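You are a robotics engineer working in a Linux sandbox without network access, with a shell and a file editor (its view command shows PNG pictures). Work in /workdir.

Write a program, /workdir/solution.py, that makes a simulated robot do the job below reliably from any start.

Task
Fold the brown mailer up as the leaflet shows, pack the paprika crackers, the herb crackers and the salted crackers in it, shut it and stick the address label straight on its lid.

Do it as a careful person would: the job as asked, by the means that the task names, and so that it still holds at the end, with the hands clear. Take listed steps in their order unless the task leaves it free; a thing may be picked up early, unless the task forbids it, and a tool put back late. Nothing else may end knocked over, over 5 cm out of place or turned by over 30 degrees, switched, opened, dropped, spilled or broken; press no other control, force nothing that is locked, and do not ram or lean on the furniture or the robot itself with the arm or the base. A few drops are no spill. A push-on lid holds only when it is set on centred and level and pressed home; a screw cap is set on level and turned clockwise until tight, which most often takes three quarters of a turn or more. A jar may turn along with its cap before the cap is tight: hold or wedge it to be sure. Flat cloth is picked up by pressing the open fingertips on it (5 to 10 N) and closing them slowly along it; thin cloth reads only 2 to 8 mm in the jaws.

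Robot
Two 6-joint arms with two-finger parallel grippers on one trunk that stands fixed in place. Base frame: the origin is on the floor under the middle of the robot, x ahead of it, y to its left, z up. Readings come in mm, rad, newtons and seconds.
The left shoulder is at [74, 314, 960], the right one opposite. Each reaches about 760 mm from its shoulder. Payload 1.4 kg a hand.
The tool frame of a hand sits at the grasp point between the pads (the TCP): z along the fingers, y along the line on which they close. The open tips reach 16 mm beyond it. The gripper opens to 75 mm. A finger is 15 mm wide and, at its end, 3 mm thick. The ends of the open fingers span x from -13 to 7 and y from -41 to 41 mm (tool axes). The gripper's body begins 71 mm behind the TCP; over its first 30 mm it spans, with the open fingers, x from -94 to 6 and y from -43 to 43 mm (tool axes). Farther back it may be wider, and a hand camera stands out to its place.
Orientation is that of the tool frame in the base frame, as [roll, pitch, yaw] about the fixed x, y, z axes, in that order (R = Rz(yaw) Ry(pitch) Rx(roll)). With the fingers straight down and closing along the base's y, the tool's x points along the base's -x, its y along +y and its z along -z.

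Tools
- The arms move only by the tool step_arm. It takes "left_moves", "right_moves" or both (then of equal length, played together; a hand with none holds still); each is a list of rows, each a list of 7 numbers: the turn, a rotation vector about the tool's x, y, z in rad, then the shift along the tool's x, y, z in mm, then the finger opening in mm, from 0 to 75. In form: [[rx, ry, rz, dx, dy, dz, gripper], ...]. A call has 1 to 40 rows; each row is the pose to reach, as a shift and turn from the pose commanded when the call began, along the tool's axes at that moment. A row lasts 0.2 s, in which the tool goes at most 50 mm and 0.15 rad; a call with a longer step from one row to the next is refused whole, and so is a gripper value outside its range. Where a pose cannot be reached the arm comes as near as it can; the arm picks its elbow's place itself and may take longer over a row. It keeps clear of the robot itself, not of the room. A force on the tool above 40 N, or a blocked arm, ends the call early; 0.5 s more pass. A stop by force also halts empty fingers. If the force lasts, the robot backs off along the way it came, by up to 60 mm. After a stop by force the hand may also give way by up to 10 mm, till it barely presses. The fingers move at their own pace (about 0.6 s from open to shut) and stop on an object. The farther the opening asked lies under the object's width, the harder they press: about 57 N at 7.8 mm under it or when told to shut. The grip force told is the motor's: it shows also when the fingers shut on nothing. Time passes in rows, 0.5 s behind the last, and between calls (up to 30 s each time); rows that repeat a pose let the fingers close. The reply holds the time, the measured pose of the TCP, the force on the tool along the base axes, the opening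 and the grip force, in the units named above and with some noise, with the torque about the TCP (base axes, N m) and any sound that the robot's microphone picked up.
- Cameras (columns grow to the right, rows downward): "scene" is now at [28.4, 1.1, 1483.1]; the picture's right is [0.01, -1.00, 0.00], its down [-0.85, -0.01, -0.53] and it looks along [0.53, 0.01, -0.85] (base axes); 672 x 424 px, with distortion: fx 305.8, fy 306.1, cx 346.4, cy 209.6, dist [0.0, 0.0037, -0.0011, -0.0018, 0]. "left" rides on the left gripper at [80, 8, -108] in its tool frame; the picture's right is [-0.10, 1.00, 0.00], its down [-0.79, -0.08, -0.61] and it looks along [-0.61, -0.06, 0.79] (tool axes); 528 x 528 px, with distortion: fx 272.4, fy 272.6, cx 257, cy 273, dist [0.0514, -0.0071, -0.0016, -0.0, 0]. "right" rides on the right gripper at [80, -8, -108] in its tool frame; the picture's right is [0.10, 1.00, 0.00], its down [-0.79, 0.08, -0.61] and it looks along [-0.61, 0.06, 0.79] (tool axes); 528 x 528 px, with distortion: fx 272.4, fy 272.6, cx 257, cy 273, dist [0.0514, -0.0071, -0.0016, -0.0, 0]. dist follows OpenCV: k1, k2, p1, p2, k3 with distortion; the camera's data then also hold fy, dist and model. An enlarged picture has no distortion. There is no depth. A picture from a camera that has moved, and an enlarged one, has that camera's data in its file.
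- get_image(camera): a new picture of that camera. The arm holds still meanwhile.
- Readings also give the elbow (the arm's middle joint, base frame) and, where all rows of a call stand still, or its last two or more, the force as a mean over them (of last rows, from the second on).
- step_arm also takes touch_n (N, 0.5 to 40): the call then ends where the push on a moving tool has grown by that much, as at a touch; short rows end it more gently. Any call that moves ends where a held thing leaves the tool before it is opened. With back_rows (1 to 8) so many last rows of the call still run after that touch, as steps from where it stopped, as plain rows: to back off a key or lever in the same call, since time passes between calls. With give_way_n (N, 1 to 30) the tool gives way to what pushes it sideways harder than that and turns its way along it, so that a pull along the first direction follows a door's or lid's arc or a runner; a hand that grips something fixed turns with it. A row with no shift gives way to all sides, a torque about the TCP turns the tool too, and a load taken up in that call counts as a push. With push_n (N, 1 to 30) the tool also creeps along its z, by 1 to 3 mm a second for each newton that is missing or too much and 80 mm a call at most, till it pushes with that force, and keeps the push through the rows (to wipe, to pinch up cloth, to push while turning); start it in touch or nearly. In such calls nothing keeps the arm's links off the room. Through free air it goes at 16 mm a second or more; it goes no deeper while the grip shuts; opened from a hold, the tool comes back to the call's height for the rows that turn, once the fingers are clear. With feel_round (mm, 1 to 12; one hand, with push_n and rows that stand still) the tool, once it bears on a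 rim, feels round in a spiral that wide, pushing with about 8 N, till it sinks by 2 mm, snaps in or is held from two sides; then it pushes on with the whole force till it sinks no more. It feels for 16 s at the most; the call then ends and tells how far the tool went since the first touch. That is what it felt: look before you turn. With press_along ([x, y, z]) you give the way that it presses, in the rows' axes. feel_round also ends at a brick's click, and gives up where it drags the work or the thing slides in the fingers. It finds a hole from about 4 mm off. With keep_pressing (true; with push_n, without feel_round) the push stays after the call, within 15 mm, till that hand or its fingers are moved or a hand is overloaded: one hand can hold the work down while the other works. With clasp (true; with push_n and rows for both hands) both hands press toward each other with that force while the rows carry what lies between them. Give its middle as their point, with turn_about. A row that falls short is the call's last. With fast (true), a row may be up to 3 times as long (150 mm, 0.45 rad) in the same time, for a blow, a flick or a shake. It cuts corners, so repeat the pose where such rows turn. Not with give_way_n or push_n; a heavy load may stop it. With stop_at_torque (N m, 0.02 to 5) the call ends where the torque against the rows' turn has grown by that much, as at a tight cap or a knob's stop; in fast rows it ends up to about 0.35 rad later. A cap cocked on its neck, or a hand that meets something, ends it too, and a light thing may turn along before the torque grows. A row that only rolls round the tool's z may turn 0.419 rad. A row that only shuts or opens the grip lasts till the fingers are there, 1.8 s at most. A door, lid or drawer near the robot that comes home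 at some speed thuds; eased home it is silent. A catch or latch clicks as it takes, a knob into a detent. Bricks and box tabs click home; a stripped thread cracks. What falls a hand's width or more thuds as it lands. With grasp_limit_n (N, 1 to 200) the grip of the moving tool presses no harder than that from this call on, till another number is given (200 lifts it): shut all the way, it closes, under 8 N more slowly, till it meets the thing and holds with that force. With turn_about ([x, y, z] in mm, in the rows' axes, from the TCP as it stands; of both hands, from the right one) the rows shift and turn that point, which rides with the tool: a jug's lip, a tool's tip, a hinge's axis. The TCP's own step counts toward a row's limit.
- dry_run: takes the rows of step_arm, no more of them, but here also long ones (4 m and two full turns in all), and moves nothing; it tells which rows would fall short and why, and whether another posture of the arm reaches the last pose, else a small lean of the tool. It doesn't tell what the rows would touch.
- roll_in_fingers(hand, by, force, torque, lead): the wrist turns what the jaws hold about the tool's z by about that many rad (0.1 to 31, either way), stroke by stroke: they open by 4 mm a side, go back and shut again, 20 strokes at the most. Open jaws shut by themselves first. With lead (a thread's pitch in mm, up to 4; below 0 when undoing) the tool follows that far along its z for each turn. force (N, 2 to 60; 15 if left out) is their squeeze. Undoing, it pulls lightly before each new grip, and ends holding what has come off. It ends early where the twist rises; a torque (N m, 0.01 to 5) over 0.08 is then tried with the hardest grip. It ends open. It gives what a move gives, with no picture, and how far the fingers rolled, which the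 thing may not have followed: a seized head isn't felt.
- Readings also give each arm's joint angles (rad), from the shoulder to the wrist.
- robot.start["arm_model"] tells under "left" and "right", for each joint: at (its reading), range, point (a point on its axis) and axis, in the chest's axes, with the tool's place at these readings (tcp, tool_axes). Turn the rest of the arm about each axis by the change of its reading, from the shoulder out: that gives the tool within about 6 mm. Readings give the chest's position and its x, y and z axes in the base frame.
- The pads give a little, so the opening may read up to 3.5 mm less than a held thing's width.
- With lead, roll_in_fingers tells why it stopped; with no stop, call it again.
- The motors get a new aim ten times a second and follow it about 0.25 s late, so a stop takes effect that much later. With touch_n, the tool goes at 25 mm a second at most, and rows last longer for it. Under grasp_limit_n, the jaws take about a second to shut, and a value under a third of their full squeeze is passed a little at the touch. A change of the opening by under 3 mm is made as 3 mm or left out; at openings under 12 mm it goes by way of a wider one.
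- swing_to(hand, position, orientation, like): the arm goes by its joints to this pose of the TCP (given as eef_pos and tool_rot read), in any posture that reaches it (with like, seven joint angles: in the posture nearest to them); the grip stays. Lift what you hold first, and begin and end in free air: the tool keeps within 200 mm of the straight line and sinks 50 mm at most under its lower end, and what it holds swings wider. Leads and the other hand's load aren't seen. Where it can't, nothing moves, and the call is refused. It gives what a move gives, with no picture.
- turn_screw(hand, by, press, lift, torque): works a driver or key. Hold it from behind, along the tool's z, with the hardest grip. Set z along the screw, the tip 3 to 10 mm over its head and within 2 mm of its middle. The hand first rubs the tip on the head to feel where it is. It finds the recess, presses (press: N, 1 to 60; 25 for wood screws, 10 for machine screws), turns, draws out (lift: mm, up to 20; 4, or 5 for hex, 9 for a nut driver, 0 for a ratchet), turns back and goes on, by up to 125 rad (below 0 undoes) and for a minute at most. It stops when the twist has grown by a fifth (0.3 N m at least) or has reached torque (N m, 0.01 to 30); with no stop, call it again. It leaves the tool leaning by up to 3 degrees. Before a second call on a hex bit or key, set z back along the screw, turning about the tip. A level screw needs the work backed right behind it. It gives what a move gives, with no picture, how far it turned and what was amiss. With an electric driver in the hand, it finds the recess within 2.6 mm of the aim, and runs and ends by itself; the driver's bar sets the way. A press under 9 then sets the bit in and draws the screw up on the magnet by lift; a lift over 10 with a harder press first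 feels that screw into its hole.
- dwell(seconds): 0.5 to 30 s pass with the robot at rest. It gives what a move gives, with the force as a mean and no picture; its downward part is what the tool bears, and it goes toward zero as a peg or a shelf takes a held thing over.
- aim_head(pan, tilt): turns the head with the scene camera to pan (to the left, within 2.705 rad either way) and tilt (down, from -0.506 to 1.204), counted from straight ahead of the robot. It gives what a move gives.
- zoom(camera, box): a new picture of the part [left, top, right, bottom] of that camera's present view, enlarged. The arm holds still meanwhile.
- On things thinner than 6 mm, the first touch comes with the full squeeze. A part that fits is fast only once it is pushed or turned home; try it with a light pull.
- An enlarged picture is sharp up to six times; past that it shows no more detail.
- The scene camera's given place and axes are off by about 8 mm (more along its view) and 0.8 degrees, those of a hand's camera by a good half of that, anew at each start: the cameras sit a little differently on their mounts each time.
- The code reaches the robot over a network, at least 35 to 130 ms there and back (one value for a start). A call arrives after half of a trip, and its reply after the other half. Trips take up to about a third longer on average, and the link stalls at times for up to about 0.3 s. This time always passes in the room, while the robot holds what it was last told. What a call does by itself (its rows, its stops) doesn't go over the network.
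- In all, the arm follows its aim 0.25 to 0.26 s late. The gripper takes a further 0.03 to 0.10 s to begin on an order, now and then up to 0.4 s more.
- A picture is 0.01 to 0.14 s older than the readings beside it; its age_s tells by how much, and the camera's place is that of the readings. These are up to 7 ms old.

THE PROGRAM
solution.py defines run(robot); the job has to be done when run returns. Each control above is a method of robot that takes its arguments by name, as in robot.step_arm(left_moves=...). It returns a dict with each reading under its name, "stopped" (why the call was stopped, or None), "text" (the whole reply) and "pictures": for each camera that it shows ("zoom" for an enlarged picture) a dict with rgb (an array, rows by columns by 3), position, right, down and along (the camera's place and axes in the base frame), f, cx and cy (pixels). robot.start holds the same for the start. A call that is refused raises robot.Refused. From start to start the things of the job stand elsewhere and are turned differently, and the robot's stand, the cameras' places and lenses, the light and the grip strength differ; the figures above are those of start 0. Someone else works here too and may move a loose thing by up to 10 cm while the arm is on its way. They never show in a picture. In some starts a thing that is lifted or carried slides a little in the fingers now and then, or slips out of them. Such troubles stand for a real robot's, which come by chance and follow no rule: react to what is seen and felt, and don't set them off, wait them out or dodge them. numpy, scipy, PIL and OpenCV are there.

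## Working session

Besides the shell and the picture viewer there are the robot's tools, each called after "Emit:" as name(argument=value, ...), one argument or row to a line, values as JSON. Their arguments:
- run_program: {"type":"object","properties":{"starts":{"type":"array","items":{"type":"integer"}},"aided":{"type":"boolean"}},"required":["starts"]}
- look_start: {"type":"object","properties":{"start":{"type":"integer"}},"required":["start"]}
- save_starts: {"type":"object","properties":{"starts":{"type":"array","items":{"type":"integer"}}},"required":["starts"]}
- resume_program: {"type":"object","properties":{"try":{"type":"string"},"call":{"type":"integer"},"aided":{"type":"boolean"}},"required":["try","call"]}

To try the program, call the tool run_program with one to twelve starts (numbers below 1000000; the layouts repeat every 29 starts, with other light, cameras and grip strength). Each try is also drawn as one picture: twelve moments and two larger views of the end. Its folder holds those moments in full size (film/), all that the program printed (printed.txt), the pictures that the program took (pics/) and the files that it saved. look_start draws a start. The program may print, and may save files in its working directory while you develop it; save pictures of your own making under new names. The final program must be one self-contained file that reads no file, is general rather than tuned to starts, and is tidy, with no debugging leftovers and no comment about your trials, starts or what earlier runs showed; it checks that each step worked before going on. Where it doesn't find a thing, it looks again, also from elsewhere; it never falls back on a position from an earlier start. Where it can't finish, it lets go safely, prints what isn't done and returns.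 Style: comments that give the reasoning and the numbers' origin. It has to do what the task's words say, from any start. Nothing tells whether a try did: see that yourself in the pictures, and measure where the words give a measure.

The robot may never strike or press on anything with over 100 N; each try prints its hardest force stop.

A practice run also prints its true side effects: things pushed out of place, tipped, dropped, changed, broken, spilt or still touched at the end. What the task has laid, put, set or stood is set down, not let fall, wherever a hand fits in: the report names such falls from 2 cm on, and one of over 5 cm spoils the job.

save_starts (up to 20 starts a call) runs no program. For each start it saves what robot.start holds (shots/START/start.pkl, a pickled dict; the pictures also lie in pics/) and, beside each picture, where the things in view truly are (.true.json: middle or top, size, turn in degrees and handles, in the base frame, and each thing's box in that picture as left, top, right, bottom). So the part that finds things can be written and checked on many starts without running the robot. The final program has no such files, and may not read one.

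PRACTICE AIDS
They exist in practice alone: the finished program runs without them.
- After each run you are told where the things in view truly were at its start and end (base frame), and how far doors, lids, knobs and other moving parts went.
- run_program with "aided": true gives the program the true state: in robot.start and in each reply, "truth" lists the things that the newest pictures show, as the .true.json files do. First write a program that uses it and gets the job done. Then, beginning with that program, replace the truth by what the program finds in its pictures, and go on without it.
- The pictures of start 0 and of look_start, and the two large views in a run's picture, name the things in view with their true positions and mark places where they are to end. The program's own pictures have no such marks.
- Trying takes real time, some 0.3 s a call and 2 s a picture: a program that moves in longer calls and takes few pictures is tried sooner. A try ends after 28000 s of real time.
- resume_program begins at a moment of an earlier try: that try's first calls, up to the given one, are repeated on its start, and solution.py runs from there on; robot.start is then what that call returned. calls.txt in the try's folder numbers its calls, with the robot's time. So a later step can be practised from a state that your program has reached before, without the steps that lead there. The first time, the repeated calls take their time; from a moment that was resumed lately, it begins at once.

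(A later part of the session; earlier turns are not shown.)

```bash
cd /workdir; cat m/d_vision.py m/e_calib.py
```

```text
# ------------------------------------------------------------------ pictures

TABLE_Z = 740.0  # a usual worktop; calibration refines it


class View:
    """A picture with its camera's place P and axes R (right, down, along)."""

    def __init__(self, picture):
        self.rgb = picture['rgb']
        self.P = np.array(picture['position'], float)
        self.R = Rotation.from_matrix(np.stack([picture[k] for k in ('right', 'down', 'along')], 1)).as_matrix()
        self.focal = np.array([picture['f'], picture.get('fy', picture['f'])])
        self.middle = np.array([picture['cx'], picture['cy']])
        self.dist = picture.get('dist')
        self.size = np.array(self.rgb.shape[1::-1])

    def project(self, points, P=None, R=None):
        d = (points - (self.P if P is None else P)) @ (self.R if R is None else R)
        depth = np.maximum(d[..., 2], 1e-3)
        x, y = d[..., 0] / depth, d[..., 1] / depth
        if self.dist is not None:
            k1, k2, p1, p2, k3 = self.dist
            r2 = np.minimum(x * x + y * y, 3)  # the polynomial means nothing outside the picture
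            gain = 1 + k1 * r2 + k2 * r2 ** 2 + k3 * r2 ** 3
            x, y = (x * gain + 2 * p1 * x * y + p2 * (r2 + 2 * x * x),
                    y * gain + p1 * (r2 + 2 * y * y) + 2 * p2 * x * y)
        return np.stack([x, y], -1) * self.focal + self.middle

    def sees(self, pixels, margin=3):
        return ((pixels >= margin) & (pixels < self.size - margin)).all(-1)

    def logs(self, blur=0.7):
        """Logarithms of the colours: their differences do not depend on how bright the light is."""
        return np.log(cv2.GaussianBlur(self.rgb.astype(np.float32), (0, 0), blur) + 4)


def sample(image, pixels):
    """An image read at a 2-d array of pixel positions; NaN outside it."""
    pixels = np.clip(pixels, -1e4, 1e4).astype(np.float32)
    return cv2.remap(image, pixels[..., 0], pixels[..., 1], cv2.INTER_LINEAR, borderValue=(np.nan,) * 3)


class TopView:
    """An image of the scene camera's redrawn as seen from straight above, true at one height."""

    def __init__(self, view, image, height, middle=(520, 0), half=(380, 640), mm=3.0):
        self.corner, self.mm = np.subtract(middle[:2], half), mm
        x, y = np.mgrid[0:2 * half[0]:mm, 0:2 * half[1]:mm] + self.corner[:, None, None]
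        self.x, self.y = x, y
        self.image = sample(image, view.project(np.dstack([x, y, np.full_like(x, height)])))

    def match(self, outline, turns, hole=None, band=12):
        """Where the image is highest just inside an outline and lowest just outside it: x, y, turn; the contrast."""
        image, best = np.nan_to_num(self.image), (None, -np.inf)
        width = int(band / self.mm)
        for turn in turns:
            shapes = [shape @ rot(Z, turn)[:2, :2].T / self.mm for shape in (outline, hole) if shape is not None]
            low = shapes[0].min(0) - width - 1
            mask = np.zeros((shapes[0].max(0) + width + 2 - low).astype(int), np.uint8)
            for shape, value in zip(shapes, (1, 0)):
                cv2.fillPoly(mask, [np.round((shape - low)[:, ::-1] * 16).astype(np.int32)], value, shift=4)
            brush = np.ones((2 * width + 1,) * 2, np.uint8)
            inside, outside = mask - cv2.erode(mask, brush), cv2.dilate(mask, brush) - mask
            pattern = (inside / inside.sum() - outside / outside.sum()).astype(np.float32)
            _, score, _, spot = cv2.minMaxLoc(cv2.matchTemplate(image, pattern, cv2.TM_CCORR))
            if score > best[1]:
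                best = np.r_[self.corner + (spot[::-1] - low) * self.mm, turn], score
        return best


def centred(length, width):
    return np.array(rectangle(-length / 2, length / 2, -width / 2, width / 2))


def find_blank(view, table_z):
    """The card's red is about twice its blue, the table's about the same as its blue."""
    logs = view.logs()
    top = TopView(view, np.clip(logs[..., 0] - logs[..., 2], 0, 0.7), table_z, mm=4.0)
    place, contrast = top.match(BLANK, range(-45, 46, 2))
    return place if contrast > 0.2 else None


def find_table_edge(view, table_z):
    """The top is brighter than its front face: find the last line right across at which it gets brighter."""
    top = TopView(view, view.logs(0.5).min(-1), table_z, (350, 0), (170, 450), 1.0)
    rise = np.nanpercentile(top.image[6:] - top.image[:-6], 30, axis=1)
    peaks = np.nonzero((rise[1:-1] > 0.03) & (rise[1:-1] >= rise[:-2]) & (rise[1:-1] > rise[2:]))[0]
    return top.x[peaks[-1] + 4, 0] if len(peaks) else None


TRAY = np.array([260.0, 170, 22])  # as high as the boxes on it
FEEDER = np.array([118.0, 120, 75])
FEEDER_BEHIND = 43.0  # from the label's middle to the feeder's
LABEL = np.array([80.0, 60])
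CRACKERS = np.array([74.0, 42, 18])


def darkness(view):
    """1 for black and for strong colours, 0 for the table."""
    weakest = view.logs().min(-1)
    return np.clip((np.percentile(weakest, 90) - weakest - 0.3) / 0.5, 0, 1).astype(np.float32)


def find_tray(view, table_z, edge_x):
    top = TopView(view, darkness(view), table_z + 10, mm=4.0)
    top.image[top.x < edge_x] = 0
    place, contrast = top.match(centred(*TRAY[:2]), range(-90, 90, 3))
    return place if contrast > 0.5 else None


def find_feeder(view, table_z, edge_x):
    """The place of the white label that sticks out of the black feeder, to some millimetres."""
    top = TopView(view, darkness(view), table_z + FEEDER[2])
    top.image[top.x < edge_x] = 0
    place, contrast = top.match(centred(*FEEDER[:2]) + [FEEDER_BEHIND, 0], range(-40, 41, 3), centred(*LABEL))
    return place if contrast > 0.35 else None


def fit_rectangle(view, image, place, size, height, reach=10):
    """Move a level rectangle till its sides lie where the image falls off outward; and the share that do."""
    rim, out = edge_points(centred(*size), 4)
    for reach in (reach, 5, 2.5):
        steps = np.arange(-reach - 1, reach + 1.01, 0.25)
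        line = (rim[:, None] + steps[:, None] * out[:, None]) @ rot(Z, place[2]).T + [*place[:2], height]
        values = np.nan_to_num(sample(image, view.project(line)))
        fall = values[:, :-8] - values[:, 8:]
        found = fall.max(1) > 0.4 * np.percentile(fall.max(1), 75)
        offset = steps[4:-4][fall.argmax(1)][found]
        slopes = np.c_[out[:, :2], np.radians(np.cross(rim, out)[:, 2])][found]
        step, left, _ = newton_step(lambda x: np.c_[x @ slopes.T - offset, x * 0.01], 3, reach / 5)
        place = place + np.r_[rot(Z, place[2])[:2, :2] @ step[:2], step[2]]
    return place, np.sum(np.abs(left[:-3]) < 1) / len(rim)


def cracker_colour(view, name):
    """How strongly each pixel shows this box's colour; the brown card stays under 0.1."""
    red, green, blue = np.moveaxis(np.log(np.exp(view.logs()) + 12), -1, 0)  # the 12 calms the dark tray's noise
    return {'paprika': red - green - 0.6 * np.maximum(green - blue, 0) - 0.15,
            'herb': green - np.maximum(red, blue), 'salted': blue - red}[name].astype(np.float32)


def find_crackers(view, name, top_z, edge_x, **area):
    """Place and turn (of the long side) of a box that lies flat with its top at top_z; None if there is none."""
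    top = TopView(view, cracker_colour(view, name), top_z, mm=1.0, **area)
    mask = ((top.image > 0.25) & (top.x > edge_x)).astype(np.uint8)
    mask = cv2.morphologyEx(cv2.morphologyEx(mask, cv2.MORPH_OPEN, np.ones((2, 2))), cv2.MORPH_CLOSE, np.ones((9, 9)))
    blobs = [cv2.convexHull(c) for c in cv2.findContours(mask, cv2.RETR_EXTERNAL, cv2.CHAIN_APPROX_NONE)[0]]
    blobs = [blob for blob in blobs if 0.5 < cv2.contourArea(blob) / CRACKERS[0] / CRACKERS[1] < 1.9]
    if not blobs:
        return None
    hull = max(blobs, key=cv2.contourArea)[:, 0, ::-1] + top.corner - 0.5
    # The sides that face the camera widen the blob, so its two far edges place the box.
    toward = (view.P[:2] - hull.mean(0)) * CRACKERS[2] / (view.P[2] - top_z)
    best = None
    for turn in np.arange(-90, 90, 1.0):
        axes = rot(Z, turn)[:2, :2]
        local, side = hull @ axes, toward @ axes
        excess = np.ptp(local, axis=0) - CRACKERS[:2]
        misfit = np.abs(excess - np.clip(excess, 0, np.abs(side))).sum() + 0.3 * excess.sum()
        middle = np.where(side < 0, local.max(0) - CRACKERS[:2] / 2, local.min(0) + CRACKERS[:2] / 2)
        if best is None or misfit < best[0]:
            best = misfit, np.r_[axes @ middle, turn]
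    return best[1]


# ------------------------------------------------------------------ calibration

RIM, RIM_NORMAL = edge_points(BLANK, 6)


LEANS = leaning(*np.array([(toward, tilt, spin) for tilt in (0, 20, 35, 45, 55)
                           for toward in (range(-180, 180, 20) if tilt else [0])
                           for spin in range(-180, 180, 20)], float).T)


def viewpoints(hands, hand, view, mount, count):
    """Postures, as unlike each other as can be, from which the hand's camera sees much of the blank."""
    side = SIDE[hand]
    spots = np.array([(x, y, z) for x in (-40, 40, 120) for y in (-90, 0, 90) for z in (75, 125)], float)
    P = np.repeat(spots @ hands.axes.T + hands.origin, len(LEANS[::7]), 0)
    R = np.tile(LEANS[::7], (len(spots), 1, 1))
    q, room = inverse(side, P, R)
    q, P, R = q[room > 0.25], P[room > 0.25], R[room > 0.25]
    eye = P + R @ mount[0]
    pixels = view.project(RIM[::3] @ hands.axes.T + hands.origin, eye[:, None], R @ mount[1])
    seen = (view.sees(pixels) & (pixels[..., 1] < 0.7 * view.size[1])).mean(1)  # the fingers fill the lower part
    q = q[(seen > 0.45) & (eye[:, 2] > hands.table_z + 140)]
    q = q[hands.clearance(hand, q, 75, card_points({})[::6]) > 40]  # 40 mm: the arm is not calibrated yet
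    if len(q) < count:
        raise Trouble('the blank cannot be viewed from enough sides')
    weight = np.array([2, 2, 2, 1.5, 1.5, 1])  # the big joints have less range to show themselves in
    chosen = [np.argmax(norm((q - q.mean(0)) * weight))]
    while len(chosen) < count:
        chosen.append(np.argmax(norm((q[:, None] - q[chosen]) * weight).min(1)))
    tour = [hands.arms[hand].row.q]
    while chosen:
        tour.append(q[chosen.pop(np.argmin(np.abs(q[chosen] - tour[-1]).max(1)))])
    return tour[1:]


def camera_mount(reply, hand):
    """Place and axes of a hand's camera from the fingertips, as the robot states them."""
    view = View(reply['pictures'][hand])
    R = Rotation.from_euler('xyz', reply[hand + '_tool_rot']).as_matrix()
    return R.T @ (view.P - reply[hand + '_eef_pos']) - TIP * Z, R.T @ view.R


# A camera pose found from the blank, in the blank's frame, with its covariance.
Fix = namedtuple('Fix', 'P R covariance')


def fit_to_blank(view, P, R, reaches):
    """Move a camera (P, R in the blank's frame) till the outline lies on the card's edge; None if it won't."""
    logs = view.logs()
    brown, light = logs[..., 0] - logs[..., 2], logs.mean(-1)
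    top, start = RIM + CARD * Z, (P, R)
    for reach in reaches:
        pixels = view.project(top, P, R)
        along = unit(view.project(top + np.cross(Z, RIM_NORMAL), P, R) - pixels + 1e-9)
        out = along[:, ::-1] * [-1, 1]
        steps = np.arange(-reach - 3, reach + 3.01, 0.5)
        line = pixels[:, None] + steps[:, None] * out[:, None]
        B, L = sample(brown, line), sample(light, line)
        # The edge is where brown ends and something no darker begins; that leaves out the fingers.
        plausible = (L[:, :-8] > np.log(50)) & (L[:, 8:] > L[:, :-8] - 0.1)
        score = np.where(plausible, B[:, :-8] - B[:, 8:], 0) * np.exp(-0.5 * (steps[4:-4] / reach / 1.2) ** 2)
        found = (score.max(1) > 0.17) & ((top - P) @ R[:, 2] > 20)
        # Where the card's cut side faces the camera, the sharp edge is its foot on the table.
        facing = ((P - top) * RIM_NORMAL).sum(1) > 0
        slope = np.nan_to_num(np.where(facing[:, None], np.gradient(np.exp(L), axis=1), -np.gradient(B, axis=1)))
        weights = np.maximum(slope, 0) ** 2 * (np.abs(steps - steps[4:-4][score.argmax(1), None]) <= 2.6)
        found &= weights.sum(1) > 1e-6
        if found.sum() < 40:
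            return None
        edge = (pixels + out * ((weights * steps).sum(1) / (weights.sum(1) + 1e-9))[:, None])[found]
        points, out = np.where(facing[:, None], RIM, top)[found], out[found]

        def misses(x):
            eye, axes = P + x[:, :3], exp_rot(x[:, 3:] / 200) @ R  # turns count as mm at 200 mm
            return np.c_[((view.project(points, eye[:, None], axes) - edge) * out).sum(-1), (eye - start[0]) / 30,
                         log_rot(axes @ start[1].T) / 0.14]
        step, left, normal = newton_step(misses, 6, max(0.6, reach / 4))
        P, R = P + step[:3], exp_rot(step[3:] / 200) @ R
    if np.mean(np.abs(left[:-6]) < 1.2) < 0.85:
        return None
    return Fix(P, R, np.linalg.inv(normal) * 0.8 ** 2)  # an edge point is good to 0.8 px


FINGER_ENDS = np.array([[5.5, -39.7, 0.7], [5.5, 39.7, 0.7]])  # the corners of the open fingers that top their outline


def finger_ends(views, mount):
    """Pixels of both fingertips: of all in the hand's pictures, only the fingers stay dark."""
    brightest = cv2.GaussianBlur(np.max([v.rgb.mean(-1) for v in views], 0), (0, 0), 0.6)
    ends = []
    for u, v in np.round(views[0].project(FINGER_ENDS, *mount)).astype(int):
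        patch = cv2.resize(brightest[v - 35:v + 45, u - 35:u + 35], None, fx=4, fy=4)
        dark = patch < (np.percentile(patch, 3) + np.median(patch[:40])) / 2
        row = np.argmax(dark.sum(1) >= 6)
        ends.append((np.array([np.nonzero(dark[row:row + 6])[1].mean(), row]) - 1.5) / 4 + [u - 35, v - 35])
    return np.array(ends)


class Calibration:
    """The errors of both arms and of all three cameras' mounts, and the blank's true place."""

    # How far each may be off (rad, mm). An arm: six joint offsets, the sag of four joints per N m, shift
    # and tilt of its foot, shift and turn of its camera. The room: shift and turn of the scene camera,
    # the blank's place, the table's height.
    ARM = np.r_[np.radians([1, 1, 1, 2, 2, 2, 0.02, 0.04, 0.15, 0.2]), 8, 3, 3, np.radians([0.3, 0.8]),
                4, 4, 4, np.radians([0.3] * 3)]
    ROOM = np.r_[8, 8, 10, np.radians([0.55] * 3), 40, 40, 5, 2]
    SPREAD = np.r_[ARM, ARM, ROOM]
    USUAL_SAG = np.radians([0, 0.02, 0.02, 0.3, 0.1, 0])
    JITTER = np.radians([0.05, 0.05, 0.07, 0.12, 0.12, 0.1])  # play in the joints that no model explains

    def __init__(self, place, mounts, scene, shots, drags):
        self.guess, self.mounts, self.views = place, mounts, dict(shots, scene=[scene])
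        self.ends = {hand: finger_ends(shots[hand], mounts[hand]) for hand in SIDE}
        self.read, self.torque, self.jitter = {}, {}, {'scene': np.zeros((1, 6, 6))}
        for hand, (offset, turn) in mounts.items():
            eye, R = np.array([v.P for v in shots[hand]]), np.array([v.R for v in shots[hand]]) @ turn.T
            q = inverse(SIDE[hand], eye - R @ offset, R)[0]
            self.read[hand], self.torque[hand] = q - BACKLASH * drags[hand], weight_torque(SIDE[hand], q)
            _, _, points, axes = forward(SIDE[hand], q)
            moves = np.concatenate([np.cross(axes, eye[:, None] - points) @ rot(Z, place[2]),
                                    200 * axes @ rot(Z, place[2])], -1) * self.JITTER[:, None]
            self.jitter[hand] = transposed(moves) @ moves
        self.x = np.zeros(len(self.SPREAD))

    def arm(self, hand, x):
        """Joint offsets, sag, shift and tilt of the foot, and the camera's true place and axes on the hand."""
        p = (x * self.SPREAD)[..., len(self.ARM) * (hand == 'right'):]
        sag = self.USUAL_SAG + p[..., 6:10] @ np.eye(4, 6, 1)
        offset, turn = self.mounts[hand]
        return (p[..., :6], sag, p[..., 10:13], exp_rot(p[..., 13:15] @ np.eye(2, 3)),
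                offset + p[..., 15:18], exp_rot(p[..., 18:21]) @ turn)

    def room(self, x):
        """Shift and turn of the scene camera, the blank's place, and the table's height."""
        p = (x * self.SPREAD)[..., 2 * len(self.ARM):]
        return p[..., :3], exp_rot(p[..., 3:6]), self.guess + p[..., 6:9], TABLE_Z + p[..., 9]

    def cameras(self, x):
        """Where each picture was taken from, in the blank's frame, for a batch of parameters."""
        shift, turn, place, height = self.room(x)
        origin, axes = np.c_[place[:, :2], height][:, None], rot(Z, place[:, 2])
        scene = self.views['scene'][0]
        poses = {'scene': ((scene.P + shift)[:, None], (turn @ scene.R)[:, None])}
        for hand, side in SIDE.items():
            offset, sag, shift, tilt, eye, turn = (part[:, None] for part in self.arm(hand, x))
            P, R, _, _ = forward(side, self.read[hand] + offset + sag * self.torque[hand])
            poses[hand] = apply(tilt, P + apply(R, eye) - shoulder(side)) + shoulder(side) + shift, tilt @ R @ turn
        return {name: ((P - origin) @ axes, transposed(axes)[:, None] @ R) for name, (P, R) in poses.items()}

    def misses(self, x, fixes):
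        """All that does not fit, each in units of its own spread."""
        poses, parts = self.cameras(x), [x]
        for (name, k), fix in fixes.items():
            P, R = poses[name]
            root = np.linalg.cholesky(fix.covariance + self.jitter[name][k] + 0.3 ** 2 * np.eye(6))
            parts.append(np.c_[P[:, k] - fix.P, 200 * log_rot(R[:, k] @ fix.R.T)] @ np.linalg.inv(root).T)
        for hand in SIDE:
            eye, turn = self.arm(hand, x)[4:]
            seen = self.views[hand][0].project(FINGER_ENDS, eye[:, None], turn)
            parts.append((seen - self.ends[hand]).reshape(-1, 4))
        return np.hstack(parts)

    def solve(self):
        """Fit each picture, then everything to all pictures; twice, as the first guess is up to 50 px off."""
        for reaches in ((40, 30, 20, 12, 6, 3, 3), (10, 5, 3, 3)):
            fixes = {(name, k): fit_to_blank(view, P[0, k], R[0, k], reaches)
                     for name, (P, R) in self.cameras(self.x[None]).items() for k, view in enumerate(self.views[name])}
            fixes = {key: fix for key, fix in fixes.items() if fix}
            for scale in (30, 8, 4):
                step, left, _ = newton_step(lambda dx: self.misses(self.x + dx, fixes), len(self.x), scale)
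                self.x = self.x + step
        counts = [sum(name == camera for name, _ in fixes) for camera in ('scene', *SIDE)]
        return counts[0] == 1 and min(counts[1:]) >= 6 and np.mean(np.abs(left) > 4) < 0.04
```

```bash
cd /workdir; cat m/f_plan.py m/g_walls.py
```

```text
# ------------------------------------------------------------------ planning

class Rehearsal:
    """Stands in for the job while some work is run through: it moves nothing and notes the poses."""

    def __init__(self, job):
        self.angles, self.holds, self.rolled = dict(job.angles), dict(job.holds), set(job.rolled)
        self.lead = job.lead
        self.aims = {hand: job.aim(hand) for hand in SIDE if job.holds[hand]}
        self.moments, self.lids = [dict(self.aims)], [lid_block(self.angles)]
        self.edge_line = -OVERHANG_AT * X, Y

    def aim(self, hand):
        return loaded(self.aims[hand])

    def move(self, hand, way=None):
        self.aims.pop(hand, None)
        if way:
            self.go({hand: [way]})

    def go(self, ways, *pace, **options):
        for k in range(max(len(way) for way in ways.values())):
            for hand, way in ways.items():
                self.aims[hand] = filled(way[min(k, len(way) - 1)], self.aims.get(hand, at(opening=40)))
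            noted = self.moments[-1]
            if any(hand not in noted or norm(way.P - noted[hand].P) + 60 * norm(way.R - noted[hand].R).max()
                   + 1.5 * norm(way.load - noted[hand].load) > 12 for hand, way in self.aims.items()):
                self.moments.append(dict(self.aims))
                self.lids.append(lid_block(self.angles))

    def release(self):
        self.aims, self.holds = {}, dict.fromkeys(SIDE)

    park = release

    def sense(self, *anything):
        """There is nothing to see, feel or hear in a rehearsal, and all goes well."""
        return True

    look = expect_grip = expect_at = hears_click = sense


def lid_block(angles):
    """The lid with its flaps as an obstacle, in the mailer's frame."""
    R, t = folded(angles)['lid']
    return Block(R @ [195, 0, 0] + t, R, np.array([80, 130, 2]))


def shortfall(value, wanted):
    return np.maximum(0, wanted - value) ** 2


def best_place(job, work, places=None):
    """The place for the mailer at which work(job) has the most reach and room, and what is still lacking there."""
    rehearsal = Rehearsal(job)
    work(rehearsal)
    if places is not None:
        return cheapest(job, rehearsal, places)

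    def on_table(where):
        return where[where[:, 0] - WALL_X * cos(where[:, 2]) - SIDE_Y * np.abs(sin(where[:, 2])) > job.edge_x]
    places = grid(np.arange(300, 481, 20), job.place[1] + np.arange(-120, 121, 20), np.arange(-50, 51, 10))
    rough = cheapest(job, rehearsal, on_table(places))[0]
    return cheapest(job, rehearsal, on_table(np.vstack([rough + grid((-10, 0, 10), (-10, 0, 10), (-5, 0, 5)), job.place])))


def cheapest(job, rehearsal, places):
    def in_room(points, where):
        return np.c_[where[:, :2], np.full(len(where), job.table_z)][:, None] + points @ transposed(rot(Z, where[:, 2]))

    # The card has to stay 15 mm from other things, also on its way.
    cost = 0.05 * norm(places[:, :2] - job.place[:2]) + 0.2 * np.abs(places[:, 2] - job.place[2])
    for share, angles in ((0.35, job.angles), (0.7, job.angles), (1, job.angles), (1, rehearsal.angles)):
        card = in_room(card_points(angles, ['base'])[::4], job.place + share * (places - job.place))
        gap = np.min([block_gap(card, block).min(1) for block in job.things.values()], 0)
        cost += 2 * shortfall(gap, 15 * share) + 1000 * (gap < 0)
    # Joints should stay 0.3 rad from their limits.
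    moments, joints = rehearsal.moments, {}
    used = {hand: np.array([hand in moment for moment in moments]) for hand in SIDE}
    ways = {hand: [moment[hand] for moment in moments if hand in moment] for hand in SIDE if used[hand].any()}
    kept = np.argsort(cost)[:600]
    places, cost = places[kept], cost[kept]
    for hand, way in ways.items():
        joints[hand], room = job.arms[hand].solve(in_room(np.array([w.P for w in way]), places),
                                                  rot(Z, places[:, 2])[:, None] @ np.array([w.R for w in way]))
        cost += 3000 * shortfall(room.min(1), 0.3) + 3000 * shortfall(room.min(1), 0.1)
    # The arms' clearance is dear to compute, so the places are taken in the order of their cost so far.
    best = None, np.inf
    for batch in np.array_split(np.argsort(cost), len(cost) // 25 + 1):
        if cost[batch[0]] >= best[1]:
            break
        balls = {hand: job.arms[hand].balls(joints[hand][batch], [w.opening for w in way]) for hand, way in ways.items()}
        total = cost[batch] + sum(0.5 * shortfall(job.room_gap(b, table=False).min(1), 22) for b in balls.values())
        for hand, way in ways.items():
            # Under load the command lies well beyond the true pose, and the robot checks the command against its trunk.
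            arm, q, loads = job.arms[hand], joints[hand][batch], np.array([w.load for w in way]).reshape(-1, 2, 3)
            hard = norm(loads[:, 0]) > 5
            if hard.any():
                wrench = (loads[hard] @ transposed(rot(Z, places[batch, 2]))[:, None]).reshape(len(batch), -1, 6)
                sent = arm.balls(q[:, hard] + arm.deflection(q[:, hard], wrench), 30)
                total += 0.5 * shortfall((block_gap(sent, TRUNK) - RADII).min((1, 2)) - job.margin, 22)
            # The wrist may brush the standing lid, but not push it over.
            lids = [lid for lid, moment in zip(rehearsal.lids, moments) if hand in moment]
            wrist = (balls[hand][..., -9:, :] - in_room(np.zeros((1, 3)), places[batch])[:, None]) \
                @ rot(Z, places[batch, 2])[:, None]
            gaps = block_gap(wrist, Block(np.array([lid.centre for lid in lids])[:, None],
                                          np.array([lid.axes for lid in lids]), lids[0].half)) - RADII[-9:]
            total += 0.04 * shortfall(gaps.min((1, 2)), 0)
        both = used['left'] & used['right']
        if both.any():
            total += 0.3 * shortfall(arms_gap(*(balls[hand][:, both[used[hand]]] for hand in SIDE)).min(1), 15)
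        best = min(best, (places[batch[total.argmin()]], total.min()), key=lambda pair: pair[1])
    return best


def route(job, hand, stations):
    """Waypoints through (fingertip point, card points) stations that keep the hand clear and turn it little."""
    leans = leaning(*(grid(range(40, 181, 20), (25, 40, 52), range(-180, 180, 20)) * [SIDE[hand], 1, 1]).T)
    turn = np.degrees(np.arccos(np.clip((leans.reshape(-1, 9) @ leans.reshape(-1, 9).T - 1) / 2, -1, 1)))
    total, came_from = np.zeros(len(leans)), []
    for P, card in stations:
        q, room = job.arms[hand].solve(job.origin + job.axes @ P, job.axes @ leans)
        gap = np.full(len(leans), -50.0)
        gap[room > 0.12] = job.clearance(hand, q[room > 0.12], 0, card[norm(card - P) < 150])
        onward = total[:, None] + turn ** 2 / 100 + turn / 10
        came_from.append(onward.argmin(0))
        total = onward.min(0) + shortfall(gap, 12)
    chosen = [total.argmin()]
    for before in came_from[:0:-1]:
        chosen.insert(0, before[chosen[0]])
    return [at(P, leans[k], 0) for (P, _), k in zip(stations, chosen)]


# ------------------------------------------------------------------ grips

OVERHANG_AT = 45.0  # the table's edge lies this far in front of the base's middle when the blank is see-sawed
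FRONT_HELD = 85.0  # short of upright, so that the front ears swing clear of the base


def wall_axes(end, angle):
    """Crease point, direction up the wall and inward normal of the front (-1) or the back (1) wall."""
    return (np.array([end * WALL_X, 0, CARD / 2]), np.array([end * cos(angle), 0, sin(angle)]),
            np.array([-end * sin(angle), 0, cos(angle)]))


def wall_grip(hand, end, angle, y=45, lean=30, height=30):
    """Over a wall's top edge, the hand leaning to its own side."""
    s = SIDE[hand]
    crease, up, inward = wall_axes(end, angle)
    return at(crease + s * y * Y + height * up, frame(-cos(lean) * up - s * sin(lean) * Y, s * inward), 0)


def lid_grip(hand, panel, angles, up, y, slant, off=0):
    """On the lid or one of its flaps, `up` from the lid's crease; the fingers slant from that direction to the side."""
    s = SIDE[hand]
    R, t = folded({'back': 90, **angles})[panel]
    return at(R @ [LID_X + up, s * y, off] + t, frame(R @ [-cos(slant), -s * sin(slant), 0], -s * R[:, 2]), 0)


def take(job, hand, way, panel, opening=36, back=50, limits=()):
    """Come along the fingers' line with open jaws and grip a panel."""
    job.move(hand, drawn_back(way, back, opening))
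    job.go({hand: [opened(way, opening)] + [way] * 3}, 15)
    job.expect_grip(hand, *limits)
    job.holds[hand] = panel


def let_go(job, hand, opening=30, back=50):
    way = job.aim(hand)
    job.go({hand: [way] + [opened(way, opening)] * 2 + [drawn_back(way, back, opening)]}, 20)
    job.holds[hand] = None


def twist_flap(job, hand, flap, grip, furthest, force=(0, 0, 0), back=90):
    """Grip a flap of the upright lid (at up, y and slant, as for lid_grip) and turn it about its crease."""
    def way(angle):
        return lid_grip(hand, flap, {'back': back, flap: angle}, *grip)
    take(job, hand, way(job.angles[flap]), flap, 34, 55)
    job.go({hand: [loaded(way(angle), force) for angle in np.linspace(job.angles[flap], furthest, 7)[1:]]}, turn=0.13)
    job.go({hand: [way(furthest * share) for share in (0.85, 0.7, 0.56)]}, turn=0.13)
    let_go(job, hand, 24, 45)
    job.angles[flap] = max(furthest / 2, -5)


def bear(job, hand, newtons=10):
    """The mailer weighs 0.6 N; it only stays put while a hand bears down on it."""
    job.go({hand: pressing(None, newtons)})


def bring(job, work):
    """Carry the mailer, by the hand that holds it, to where some work goes best."""
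    place = best_place(job, work)[0]
    if np.abs(place - job.place).max() > 1:
        job.carry(next(hand for hand in SIDE if job.holds[hand]), place)


def bring_and(job, work):
    bring(job, work)
    work(job)


def take_front(job, hand):
    job.look('front')
    front = job.angles['front']
    tilt = np.clip(front, 82, 95)  # a hand in line with a wall that leans out would come too near the trunk
    take(job, hand, shifted(wall_grip(hand, -1, tilt), 45 * (cos(tilt) - cos(front)) * X), 'front', 44)
    job.go({hand: [wall_grip(hand, -1, FRONT_HELD)]}, 10)
    job.angles['front'] = FRONT_HELD


def hold_front(job, hand):
    """Have this hand hold the front wall, taking over from the other one if need be."""
    def take_over(job):
        let_go(job, other(hand))
        job.move(other(hand))
        take_front(job, hand)
    if 'front' not in job.holds.values():
        job.release()
        lack = {h: best_place(job, lambda job: take_front(job, h), job.place[None])[1] for h in SIDE}
        take_front(job, hand if lack[hand] < lack[other(hand)] + 100 else other(hand))
    if not job.holds[hand]:
        bring_and(job, take_over)


# ------------------------------------------------------------------ front and back walls

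def wing_grip(hand, back, droop, slant=75):
    """On a lid wing with the back wall at an angle; `droop` keeps the hand's body above the card's plane."""
    return lid_grip(hand, hand + ' wing', {'back': back, hand + ' wing': droop}, 56, 100, slant)


def push_out(job, hand):
    """No finger gets under flat card, so both hands push the blank by its side flaps till it overhangs the table."""
    def behind(x, z, force=(0, 0, 0)):
        return {h: [at([x, s * 188, z], rot(Y, -12) @ DOWN, 0, force)] for h, s in SIDE.items()}
    x = max(job.edge_x + OVERHANG_AT, 292)  # any nearer, and the trunk is in the way
    if job.place[0] < x + 8:
        return
    places = grid(x, job.place[1] + np.array([-0.2, 0, 0.2]) * (job.place[0] - x), np.arange(-12, 13, 4))
    place = best_place(job, lambda job: grip_blank(job, hand), places)[0]
    for h, ways in behind(70, 50).items():
        job.move(h, ways[0])
    job.expect_unmoved()
    job.go(behind(70, 12))
    job.go(behind(70, 1, -2 * Z), 3)
    job.go(behind(60, 1, (-1.5, 0, -2)), 4)
    job.place = place
    job.go(behind(60, 1, (-1.5, 0, -2)), 12)
    job.go(behind(68, 15))
    job.go(behind(75, 60))


def grip_blank(job, hand):
    """One hand see-saws the overhang, which lifts the lid's end; the other grips a wing there."""
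    helper, s = other(hand), SIDE[hand]
    point, axis = job.edge_line
    finger = at([-98, -s * 30, CARD], rot(Y, 22) @ rot(X, s * 15) @ rot(Z, s * 90) @ DOWN, 0)

    def seesaw(by):
        return at(turned(finger, rot(axis, -by), point).P, force=-1.2 * Z)
    grip = turned(wing_grip(hand, 0, 28), rot(axis, -22), point)
    job.move(hand, drawn_back(grip, 60, 60))
    job.move(helper, shifted(finger, 40 * Z))
    job.go({helper: [shifted(finger, 8 * Z)]}, 15)
    job.go({helper: [finger, seesaw(11), seesaw(21)]}, 5)
    job.go({hand: [opened(grip, 60)] + [grip] * 3}, 20)
    job.expect_grip(hand)
    job.holds[hand] = hand + ' wing'
    job.go({helper: [at(seesaw(15).P + 15 * Z), shifted(finger, 60 * Z)]}, 20)


def dangling(way, pitch):
    """With the blank's front edge on the table and its far end lifted."""
    return turned(way, rot(Y, -pitch), -114 * X)


def lid_fork(hand, back, droop, force=1.4, opening=24, up=66, y=70):
    """Open jaws round the lid's edge: they push it without fighting the crease's own path."""
    crease, along, inward = wall_axes(1, back)
    P = crease + (LID_X - WALL_X + up) * along + SIDE[hand] * y * Y + (opening - CARD) / 2 * inward
    slant = 75 - 0.3 * max(0, back - 90)  # past upright, the wrist needs the fingers to point more downward
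    return at(P, wing_grip(hand, back, droop, slant).R, opening, force * inward)


def crease_back(job, hand):
    """The helper presses the base down while the wing is raised, and the back wall's crease gives way."""
    helper, s = other(hand), SIDE[hand]
    finger = at([0, -s * 25, 3], rot(Y, -18) @ rot(X, s * 25) @ rot(Z, s * 90) @ DOWN, 0)
    job.go({hand: [dangling(wing_grip(hand, 0, 28), 15)]})
    job.move(helper, shifted(finger, 80 * Z))
    job.go({helper: [shifted(finger, 38 * Z)]}, 15)
    job.go({helper: [at(dangling(finger, pitch).P, force=-f * Z)
                     for pitch, f in ((12, 1), (8, 3), (4, 4), (0, 5), (0, 9), (0, 13))],
            hand: [loaded(dangling(wing_grip(hand, back, 28), pitch), f * wall_axes(1, back)[2], -0.08 * f * Y)
                   for pitch, back, f in ((15, 0, 0), (10, 10, 1), (5, 21, 1), (0, 33, 1))]}, 10)
    job.angles.update({'back': 24, 'lid': 8, hand + ' wing': 28})
    job.look()
    job.holds[hand] = None
    job.go({hand: [lid_fork(hand, 36, 22, y=88), lid_fork(hand, 38, 18)]}, 12)
    job.go({hand: [lid_fork(hand, 60, 14), lid_fork(hand, 90, 8), lid_fork(hand, 65, 15, 0.5), lid_fork(hand, 42, 22, 0)]})
    job.angles.update({'back': 44, 'lid': 2, hand + ' wing': 8})
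    job.go({helper: [job.aim(helper), shifted(finger, 20 * Z)]})


def overfold_back(job, hand):
    """The lid sweeps over the base, so the helper holds the side flap down instead."""
    helper, s = other(hand), SIDE[hand]
    flap = at([-12, -s * 197, 3], rot(X, s * 24) @ rot(Z, s * 78) @ DOWN, 64)
    job.move(helper, shifted(flap, 25 * Z))
    job.go({helper: [shifted(flap, 8 * Z)]})
    job.go({helper: pressing(flap.P, 15)}, 4)
    job.go({hand: [lid_fork(hand, *way, up=76) for way in ((65, 15, 0.7), (90, 5), (115, -3), (141, -8))]})
    job.go({hand: [lid_fork(hand, 115, -3, 0.7), lid_fork(hand, 90, 8, 0.3), lid_fork(hand, 61, 20, 0, 36, y=105)]})
    job.go({helper: [flap, shifted(flap, 50 * Z)], hand: [drawn_back(job.aim(hand), 55)]}, 20)
    job.angles.update({'back': 61, 'lid': 0})


def place_for_back(job, hand):
    return best_place(job, lambda job: (crease_back(job, hand), overfold_back(job, hand)))


def choose_lead(job):
    """The hand that raises the back wall: the far one has more room at the lid, unless something cramps its helper."""
    return min(SIDE, key=lambda hand: place_for_back(job, hand)[1] + 3 * SIDE[hand] * job.place[1])


def raise_back(job, hand):
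    job.release()
    job.park()
    job.look_afresh()
    if job.angles['back'] < 15:
        push_out(job, hand)
        job.look()
        if job.place[0] > max(job.edge_x + OVERHANG_AT, 292) + 15:
            raise Trouble('the blank does not overhang the table')
        grip_blank(job, hand)
        lifted = shifted(dangling(wing_grip(hand, 0, 28), 13), 28 * Z)  # or the table's edge catches in the blank's slits
        job.go({hand: [lifted]})
        job.carry(hand, place_for_back(job, hand)[0], lifted)
        job.expect_at(hand, 18)
        crease_back(job, hand)
    else:
        fork = lid_fork(hand, job.angles['back'], 22, 0, 44)
        fork = shifted(fork, -20 * wall_axes(1, job.angles['back'])[2])
        job.move(hand, drawn_back(fork, 90))
        job.go({hand: [fork]}, 20)
    overfold_back(job, hand)
    job.look('back')


def front_grip(hand, front, pitch=0):
    return turned(wall_grip(hand, -1, front, 60, 38), rot(Y, pitch), WALL_X * X)


def lift_front(job, hand):
    """Pushing the creased back wall down by its wing tips the base up, and the other hand can grip the front wall."""
    helper, back = other(hand), job.angles['back']
    job.go({hand: [loaded(wing_grip(hand, *way), -Z) for way in ((back - 15, 25), (back - 41, 28))]})
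    job.angles.update({'base': 35, 'back': back - 6, hand + ' wing': 28})
    job.look('base')
    # The hand stands at 20 degrees to the flat wall, as its wrist cannot turn further.
    take(job, helper, shifted(front_grip(helper, 20, job.angles['base']), -12 * wall_axes(-1, 56)[2]), 'front', 56, 60)
    let_go(job, hand, 24, 70)
    job.move(hand)
    job.go({helper: [loaded(front_grip(helper, *way), moment=0.2 * Y) for way in ((30, 30), (45, 20), (62, 10), (80, 0))]},
           20)
    job.angles.update({'base': 0, 'front': 80, 'back': back - 6, hand + ' wing': 12})


def overfold_front(job, hand):
    """Card takes its set over some seconds; folded this far, the wall stays at over 70 degrees."""
    ways = [loaded(front_grip(hand, front), -2.5 * Z, 0.2 * Y) for front in np.linspace(90, 130, 5)]
    job.go({hand: ways + ways[-1:] * 14})
    job.go({hand: [front_grip(hand, 105), wall_grip(hand, -1, FRONT_HELD, 60, 38)]})
    job.angles['front'] = FRONT_HELD


def raise_front(job, hand):
    if job.angles['front'] < 25:
        job.release()
        take(job, hand, wing_grip(hand, job.angles['back'], 20), hand + ' wing', back=60)
        bring_and(job, lambda job: lift_front(job, hand))
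    else:
        hold_front(job, other(hand))
    bring_and(job, lambda job: overfold_front(job, other(hand)))
    job.look('back')
```

```bash
cd /workdir; cat m/h_sides.py
```

```text
# ------------------------------------------------------------------ ears and side walls

EAR_IN = 58.0  # an ear that rests this far in is swept the rest of the way by its side wall
FLAP_UP = 17.0  # under a side flap that rests this high, a finger gets without help


def push_ear(job, hand, ear):
    """A fingertip sweeps the ear to 155 degrees, from where it springs back to about 78."""
    s, x = SIDE[hand], 74.5 if 'back' in ear else -74.5
    flat = ['base', ear] + [f'{h} {part}' for h in SIDE for part in ('outer', 'top', 'inner')
                            if job.angles[h + ' outer'] < 10]

    def station(angle, behind=5, aside=(0, 0, 0)):
        angles = {**job.angles, ear: angle}
        R, t = folded(angles)[ear]
        P = np.maximum(R @ [x, s * 133, -behind] + t, [-np.inf, -np.inf, 15]) + aside
        return P, np.vstack([card_points(angles, flat), (COVER[ear] + 10 * Z) @ R.T + t])
    ways = route(job, hand, [station(0, 26, (0, s * 40, 40)), station(0, 24)]
                 + [station(angle) for angle in (0, 25, 50, 75, 100, 120, 140, 155, 130, 100)]
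                 + [station(85, 18), station(85, 18, (0, s * 30, 30))])
    job.move(hand, ways[0])
    job.go({hand: ways[1:10]}, 12)
    job.go({hand: ways[10:]}, 20)
    job.angles[ear] = 76


def fold_ears(job, hand):
    def typical_poses(job):
        for x, y, z, toward, tilt, spin in ((80, 173, 60, 80, 40, 10), (75, 133, 20, 80, 45, 10), (35, 70, 25, 135, 55, 25),
                                            (-70, 133, 20, 120, 55, -80), (-30, 65, 20, 85, 55, -90)):
            job.move(hand, at([x, s * y, z], leaning(s * toward, tilt, s * spin), 0))
    s, ears = SIDE[hand], (hand + ' back ear', hand + ' front ear')
    hold_front(job, other(hand))
    bring(job, typical_poses)
    bear(job, other(hand))
    for ear in ears:
        job.look(*ears)
        if job.angles[ear] < EAR_IN:
            push_ear(job, hand, ear)
    job.move(hand)
    job.look(*ears)


def flap_point(s, angle, behind=3):
    """Just outside a side flap that stands at this angle, 102 mm from its crease."""
    return np.array([0, s * (SIDE_Y + 102 * cos(angle) + behind * sin(angle)),
                     CARD / 2 + 102 * sin(angle) - behind * cos(angle)])


def lift_flap(job, hand):
    """The holder rolls the mailer so that a fingertip gets under the side flap, which then creases it."""
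    s, holder = SIDE[hand], other(hand)
    level, R = wall_grip(holder, -1, 78), rot(X, -s * 48) @ rot(Y, -15) @ DOWN
    job.go({holder: [level]})  # leaning out, the wall lifts its ear, which would else wedge the flap down
    job.angles['front'] = 78
    job.look()
    job.move(hand, at([0, s * 250, 80], R, 0))
    job.go({holder: [turned(level, rot(X, s * 11), -s * 110 * Y)]})
    job.go({hand: [at([0, s * y, z]) for y, z in ((242, 45), (232, 9), (198, 9))]}, 15)
    job.go({hand: [at(flap_point(s, angle, 5)) for angle in (15, 25, 35)],
            holder: [level, at(force=-3 * Z), at(force=-6 * Z)]}, 20)
    job.go({hand: [at(flap_point(s, angle, 5)) for angle in (45, 60, 75, 90, 98)]}, 15)
    job.go({hand: [at(flap_point(s, angle, 5)) for angle in (85, 70, 55, 42)] + [at([0, s * 220, 85])]}, 25)
    job.go({holder: [wall_grip(holder, -1, FRONT_HELD)]})
    job.angles.update({hand + ' outer': 38, 'front': FRONT_HELD})


def easier_side(job, sides, work, holder):
    """The side on which work(job, side) has more room; a handover of the front wall counts a little against it."""
    def cost(side):
        def rehearsed(job):
            job.release()
            take_front(job, holder(side))
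            work(job, side)
        return best_place(job, rehearsed)[1] + 40 * (job.holds[holder(side)] != 'front')
    return sides[0] if len(sides) == 1 else min(sides, key=cost)


def raise_flap(job):
    hand = easier_side(job, [hand for hand in SIDE if job.angles[hand + ' outer'] < FLAP_UP], lift_flap, other)
    hold_front(job, other(hand))
    bring_and(job, lambda job: lift_flap(job, hand))
    job.move(hand)
    job.look(hand + ' outer')


def straddle(s, P, tilt, opening, force=(0, 0, 0), lean=30):
    """Jaws across a side wall, the inner fingertip at P."""
    R = rot(X, -s * tilt) @ rot(Y, -lean) @ DOWN
    return at(P + R[:, 1] * s * opening / 2 - 5 * X, R, opening, force)


def inner_point(s, angle, x=0, up=45):
    """On the inner wall, as it rolls over the top of the upright outer one."""
    return np.array([x, s * (96 - up * sin(angle) + 3 * cos(angle)), 60 + up * cos(angle) + 3 * sin(angle)])


def inward_and_down(s, angle):
    return -2.5 * np.array([0, s * cos(angle), sin(angle)])


def stand_flap_up(job, hand):
    """Push the flap upright; the jaws open on the way, for the outer finger will back the wall."""
    s = SIDE[hand]

    def push(angle, tilt, opening):
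        return straddle(s, flap_point(s, angle), tilt, opening, lean=15 + min(angle, 90) / 6)
    job.move(hand, shifted(push(18, 42, 0), [0, s * 28, 45]))
    job.go({hand: [shifted(push(18, 42, 0), [0, s * 24, 14]), push(18, 42, 0)]}, 20)
    job.go({hand: [push(*stage) for stage in ((34, 42, 0), (50, 40, 0), (62, 35, 14), (70, 35, 28), (78, 35, 42),
                                              (86, 35, 56), (92, 35, 56))]}, 15)


def fold_top(job, hand):
    s = SIDE[hand]
    job.go({hand: [straddle(s, inner_point(s, angle), 35 - angle / 4, 56, inward_and_down(s, angle))
                   for angle in (15, 30, 45, 60, 75, 90, 100)]}, 10)


def fold_top_and_front(job, hand):
    """While the inner finger folds the top, the outer one goes round to the front wall and keeps it upright:
    the ear of a leaning wall stands up into the fold and jams it."""
    s = SIDE[hand]

    def tips(angle, x, up, outer, aside, push=0):
        inner = inner_point(s, angle, x, up)
        span = np.multiply(outer, [1, s, 1]) - inner
        across, toward = unit(span), np.array([0.55, -s * aside, -0.8])
        opening = min(75, norm(span))
        return at(inner + across * opening / 2, frame(toward - across * (across @ toward), s * across), opening,
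                  inward_and_down(s, angle) * min(1, angle / 30) + push * X)
    job.go({hand: [tips(*stage) for stage in ((6, -25, 38, (-62, 132, 68), 0.5), (14, -30, 34, (-86, 104, 62), 0.4),
                                              (26, -26, 32, (-86, 80, 52), 0.25))]}, 12)
    job.go({hand: [tips(*stage, 0.25, 0.7) for stage in ((34, -16, 32, (-70, 78, 47)), (40, -8, 32, (-56, 78, 47)))]}, 6)
    job.go({hand: [tips(angle, -8, up, (-56, 76, 45), 0.2, 0.7)
                   for angle, up in ((52, 33), (65, 35), (78, 37), (90, 39), (100, 40), (100, 40))]}, 8)
    job.go({hand: [tips(100, x, 43, outer, 0.15) for x, outer in (
        (-12, (-72, 84, 42)), (-18, (-70, 108, 42)), (-15, (-36, 121, 42)), (-5, (-5, 110, 45)))]}, 12)


def curl_flap_up(job, hand):
    """A side that has sprung open again stays curled: the outer finger pushes it up, the inner one rides on top."""
    s = SIDE[hand]
    ways = [straddle(s, np.array([0, s * y, z]), tilt, 62, -newtons * Z) for y, z, tilt, newtons in (
        (122, 88, 46, 0), (100, 82, 44, 0), (80, 78, 36, 1), (62, 72, 26, 2), (51, 60, 13, 2.5))]
    job.move(hand, drawn_back(ways[0], 45))
    job.go({hand: ways}, 10)


def fold_inner_down(job, hand):
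    """The inner finger takes the inner wall down while the outer one holds the outer wall against it."""
    s = SIDE[hand]
    job.go({hand: [straddle(s, np.array([0, s * y, z]), tilt, (outside - y) / cos(tilt), -2 * Z) for y, z, tilt, outside in (
        (54, 46, 8, 106), (59, 36, 5, 104), (65, 26, 2, 102), (69, 22, 0, 102), (73, 20, 0, 102), (77, 19, 0, 102))]}, 5)


def seat(job, hand):
    """Squeeze the double wall flat, then drag the inner wall down by friction till its tabs click into the base."""
    s = SIDE[hand]

    def pinch(z, opening, newtons=0):
        return at([-5, s * 94, z], None, opening, -newtons * Z)
    for newtons in (16, 19, 19):  # from 20 N on the arm counts as blocked
        job.go({hand: [pinch(15, 0)] * 5 + [pinch(17, 7)] * 4})
        job.expect_grip(hand, 5, 14)
        job.go({hand: [pinch(13, 7, 12)] * 3 + [pinch(10, 7, newtons)] * 4}, 3)
        if job.hears_click():
            break
        job.go({hand: [pinch(14, 7)] * 2 + [pinch(20, 15)] * 2})
    else:
        raise Trouble(f'the tabs of the {hand} side do not click')
    job.go({hand: [pinch(14, 7)] * 2 + [pinch(14, 14)] * 2 + [pinch(14, 36)] * 2 + [pinch(85, 36)]})
    job.angles.update({hand + ' ' + part: 90 for part in ('outer', 'top', 'inner', 'front ear', 'back ear')},
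                      front=88, back=88)
    job.rolled.add(hand)
    # The wall's top still slopes; pressing on it sends the tabs right home.
    top = np.array([-10, s * 93, 59])
    job.go({hand: [at(top + 21 * Z, rot(Y, -15) @ rot(Z, s * 45) @ DOWN, 0), at(top + 9 * Z)]})
    job.go({hand: pressing(top, 16) + [at(force=-16 * Z)]}, 3)
    job.go({hand: [at(top + 3 * Z)] * 2 + [at(top + 40 * Z)]}, 15)


def roll_over(job, hand):
    if hand == job.lead:
        # The wing by which the blank was lifted stands forward, in the side flap's way, till it is bent back.
        twist_flap(job, hand, hand + ' wing', (62, 112, 50), -24, back=job.angles['back'])
    if job.angles[hand + ' top'] + job.angles[hand + ' inner'] > 50:
        curl_flap_up(job, hand)
    else:
        stand_flap_up(job, hand)
        (fold_top if job.rolled else fold_top_and_front)(job, hand)
    job.hears_click()
    job.angles.update({hand + ' outer': 50, hand + ' top': 38, hand + ' inner': 63})  # as it springs open if let go
    fold_inner_down(job, hand)
    seat(job, hand)


def pull_lid_upright(job, hand):
    """Take the lid from its side; by it the hand holds the back wall up and the base down."""
    def grip(back, opening=0, force=(0, 0, 0)):
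        R = wall_grip(hand, -1, 180 - np.clip(back, 78, 86), lean=50).R  # leaning back keeps the lid off the other hand
        return at(wall_grip(hand, 1, back, 72, height=120).P, R, opening, force)
    job.move(hand, drawn_back(grip(job.angles['back'], 70), 90))
    job.go({hand: [grip(job.angles['back'], 70), grip(72, 36)] + [grip(78)] * 3}, 15)
    job.expect_grip(hand)
    job.holds[hand] = 'lid'
    job.go({hand: [grip(back, 0, (-0.8, 0, -newtons)) for back, newtons in ((84, 2), (89, 4), (93, 6), (93, 9))]}, 8)
    job.angles['back'] = 89


def take_side(job, hand):
    take(job, hand, at([-8, SIDE[hand] * 95, 28], rot(Y, -25) @ DOWN, 0), 'side', 40, 60, (6.5, 13))


def roll_first(job, hand):
    bear(job, hand)
    job.look('back')
    pull_lid_upright(job, other(hand))
    let_go(job, hand)
    job.angles['front'] = 74
    roll_over(job, hand)


def roll_second(job, hand):
    bear(job, other(hand))
    job.look()
    roll_over(job, hand)


def roll_side(job):
    """The ears only stay in the fold while both walls stand upright. Once one side is rolled, it keeps them so;
    before that, the other hand has to hold the back wall."""
    if not job.rolled:
        hand = easier_side(job, list(SIDE), roll_first, lambda side: side)
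        hold_front(job, hand)
        return bring_and(job, lambda job: roll_first(job, hand))
    helper, = job.rolled
    hand = other(helper)
    if job.holds[helper] != 'side':
        job.look()
        take_side(job, helper)
    if job.holds[hand]:
        let_go(job, hand, 40, 80)
        job.move(hand)
    bring_and(job, lambda job: roll_second(job, hand))
```

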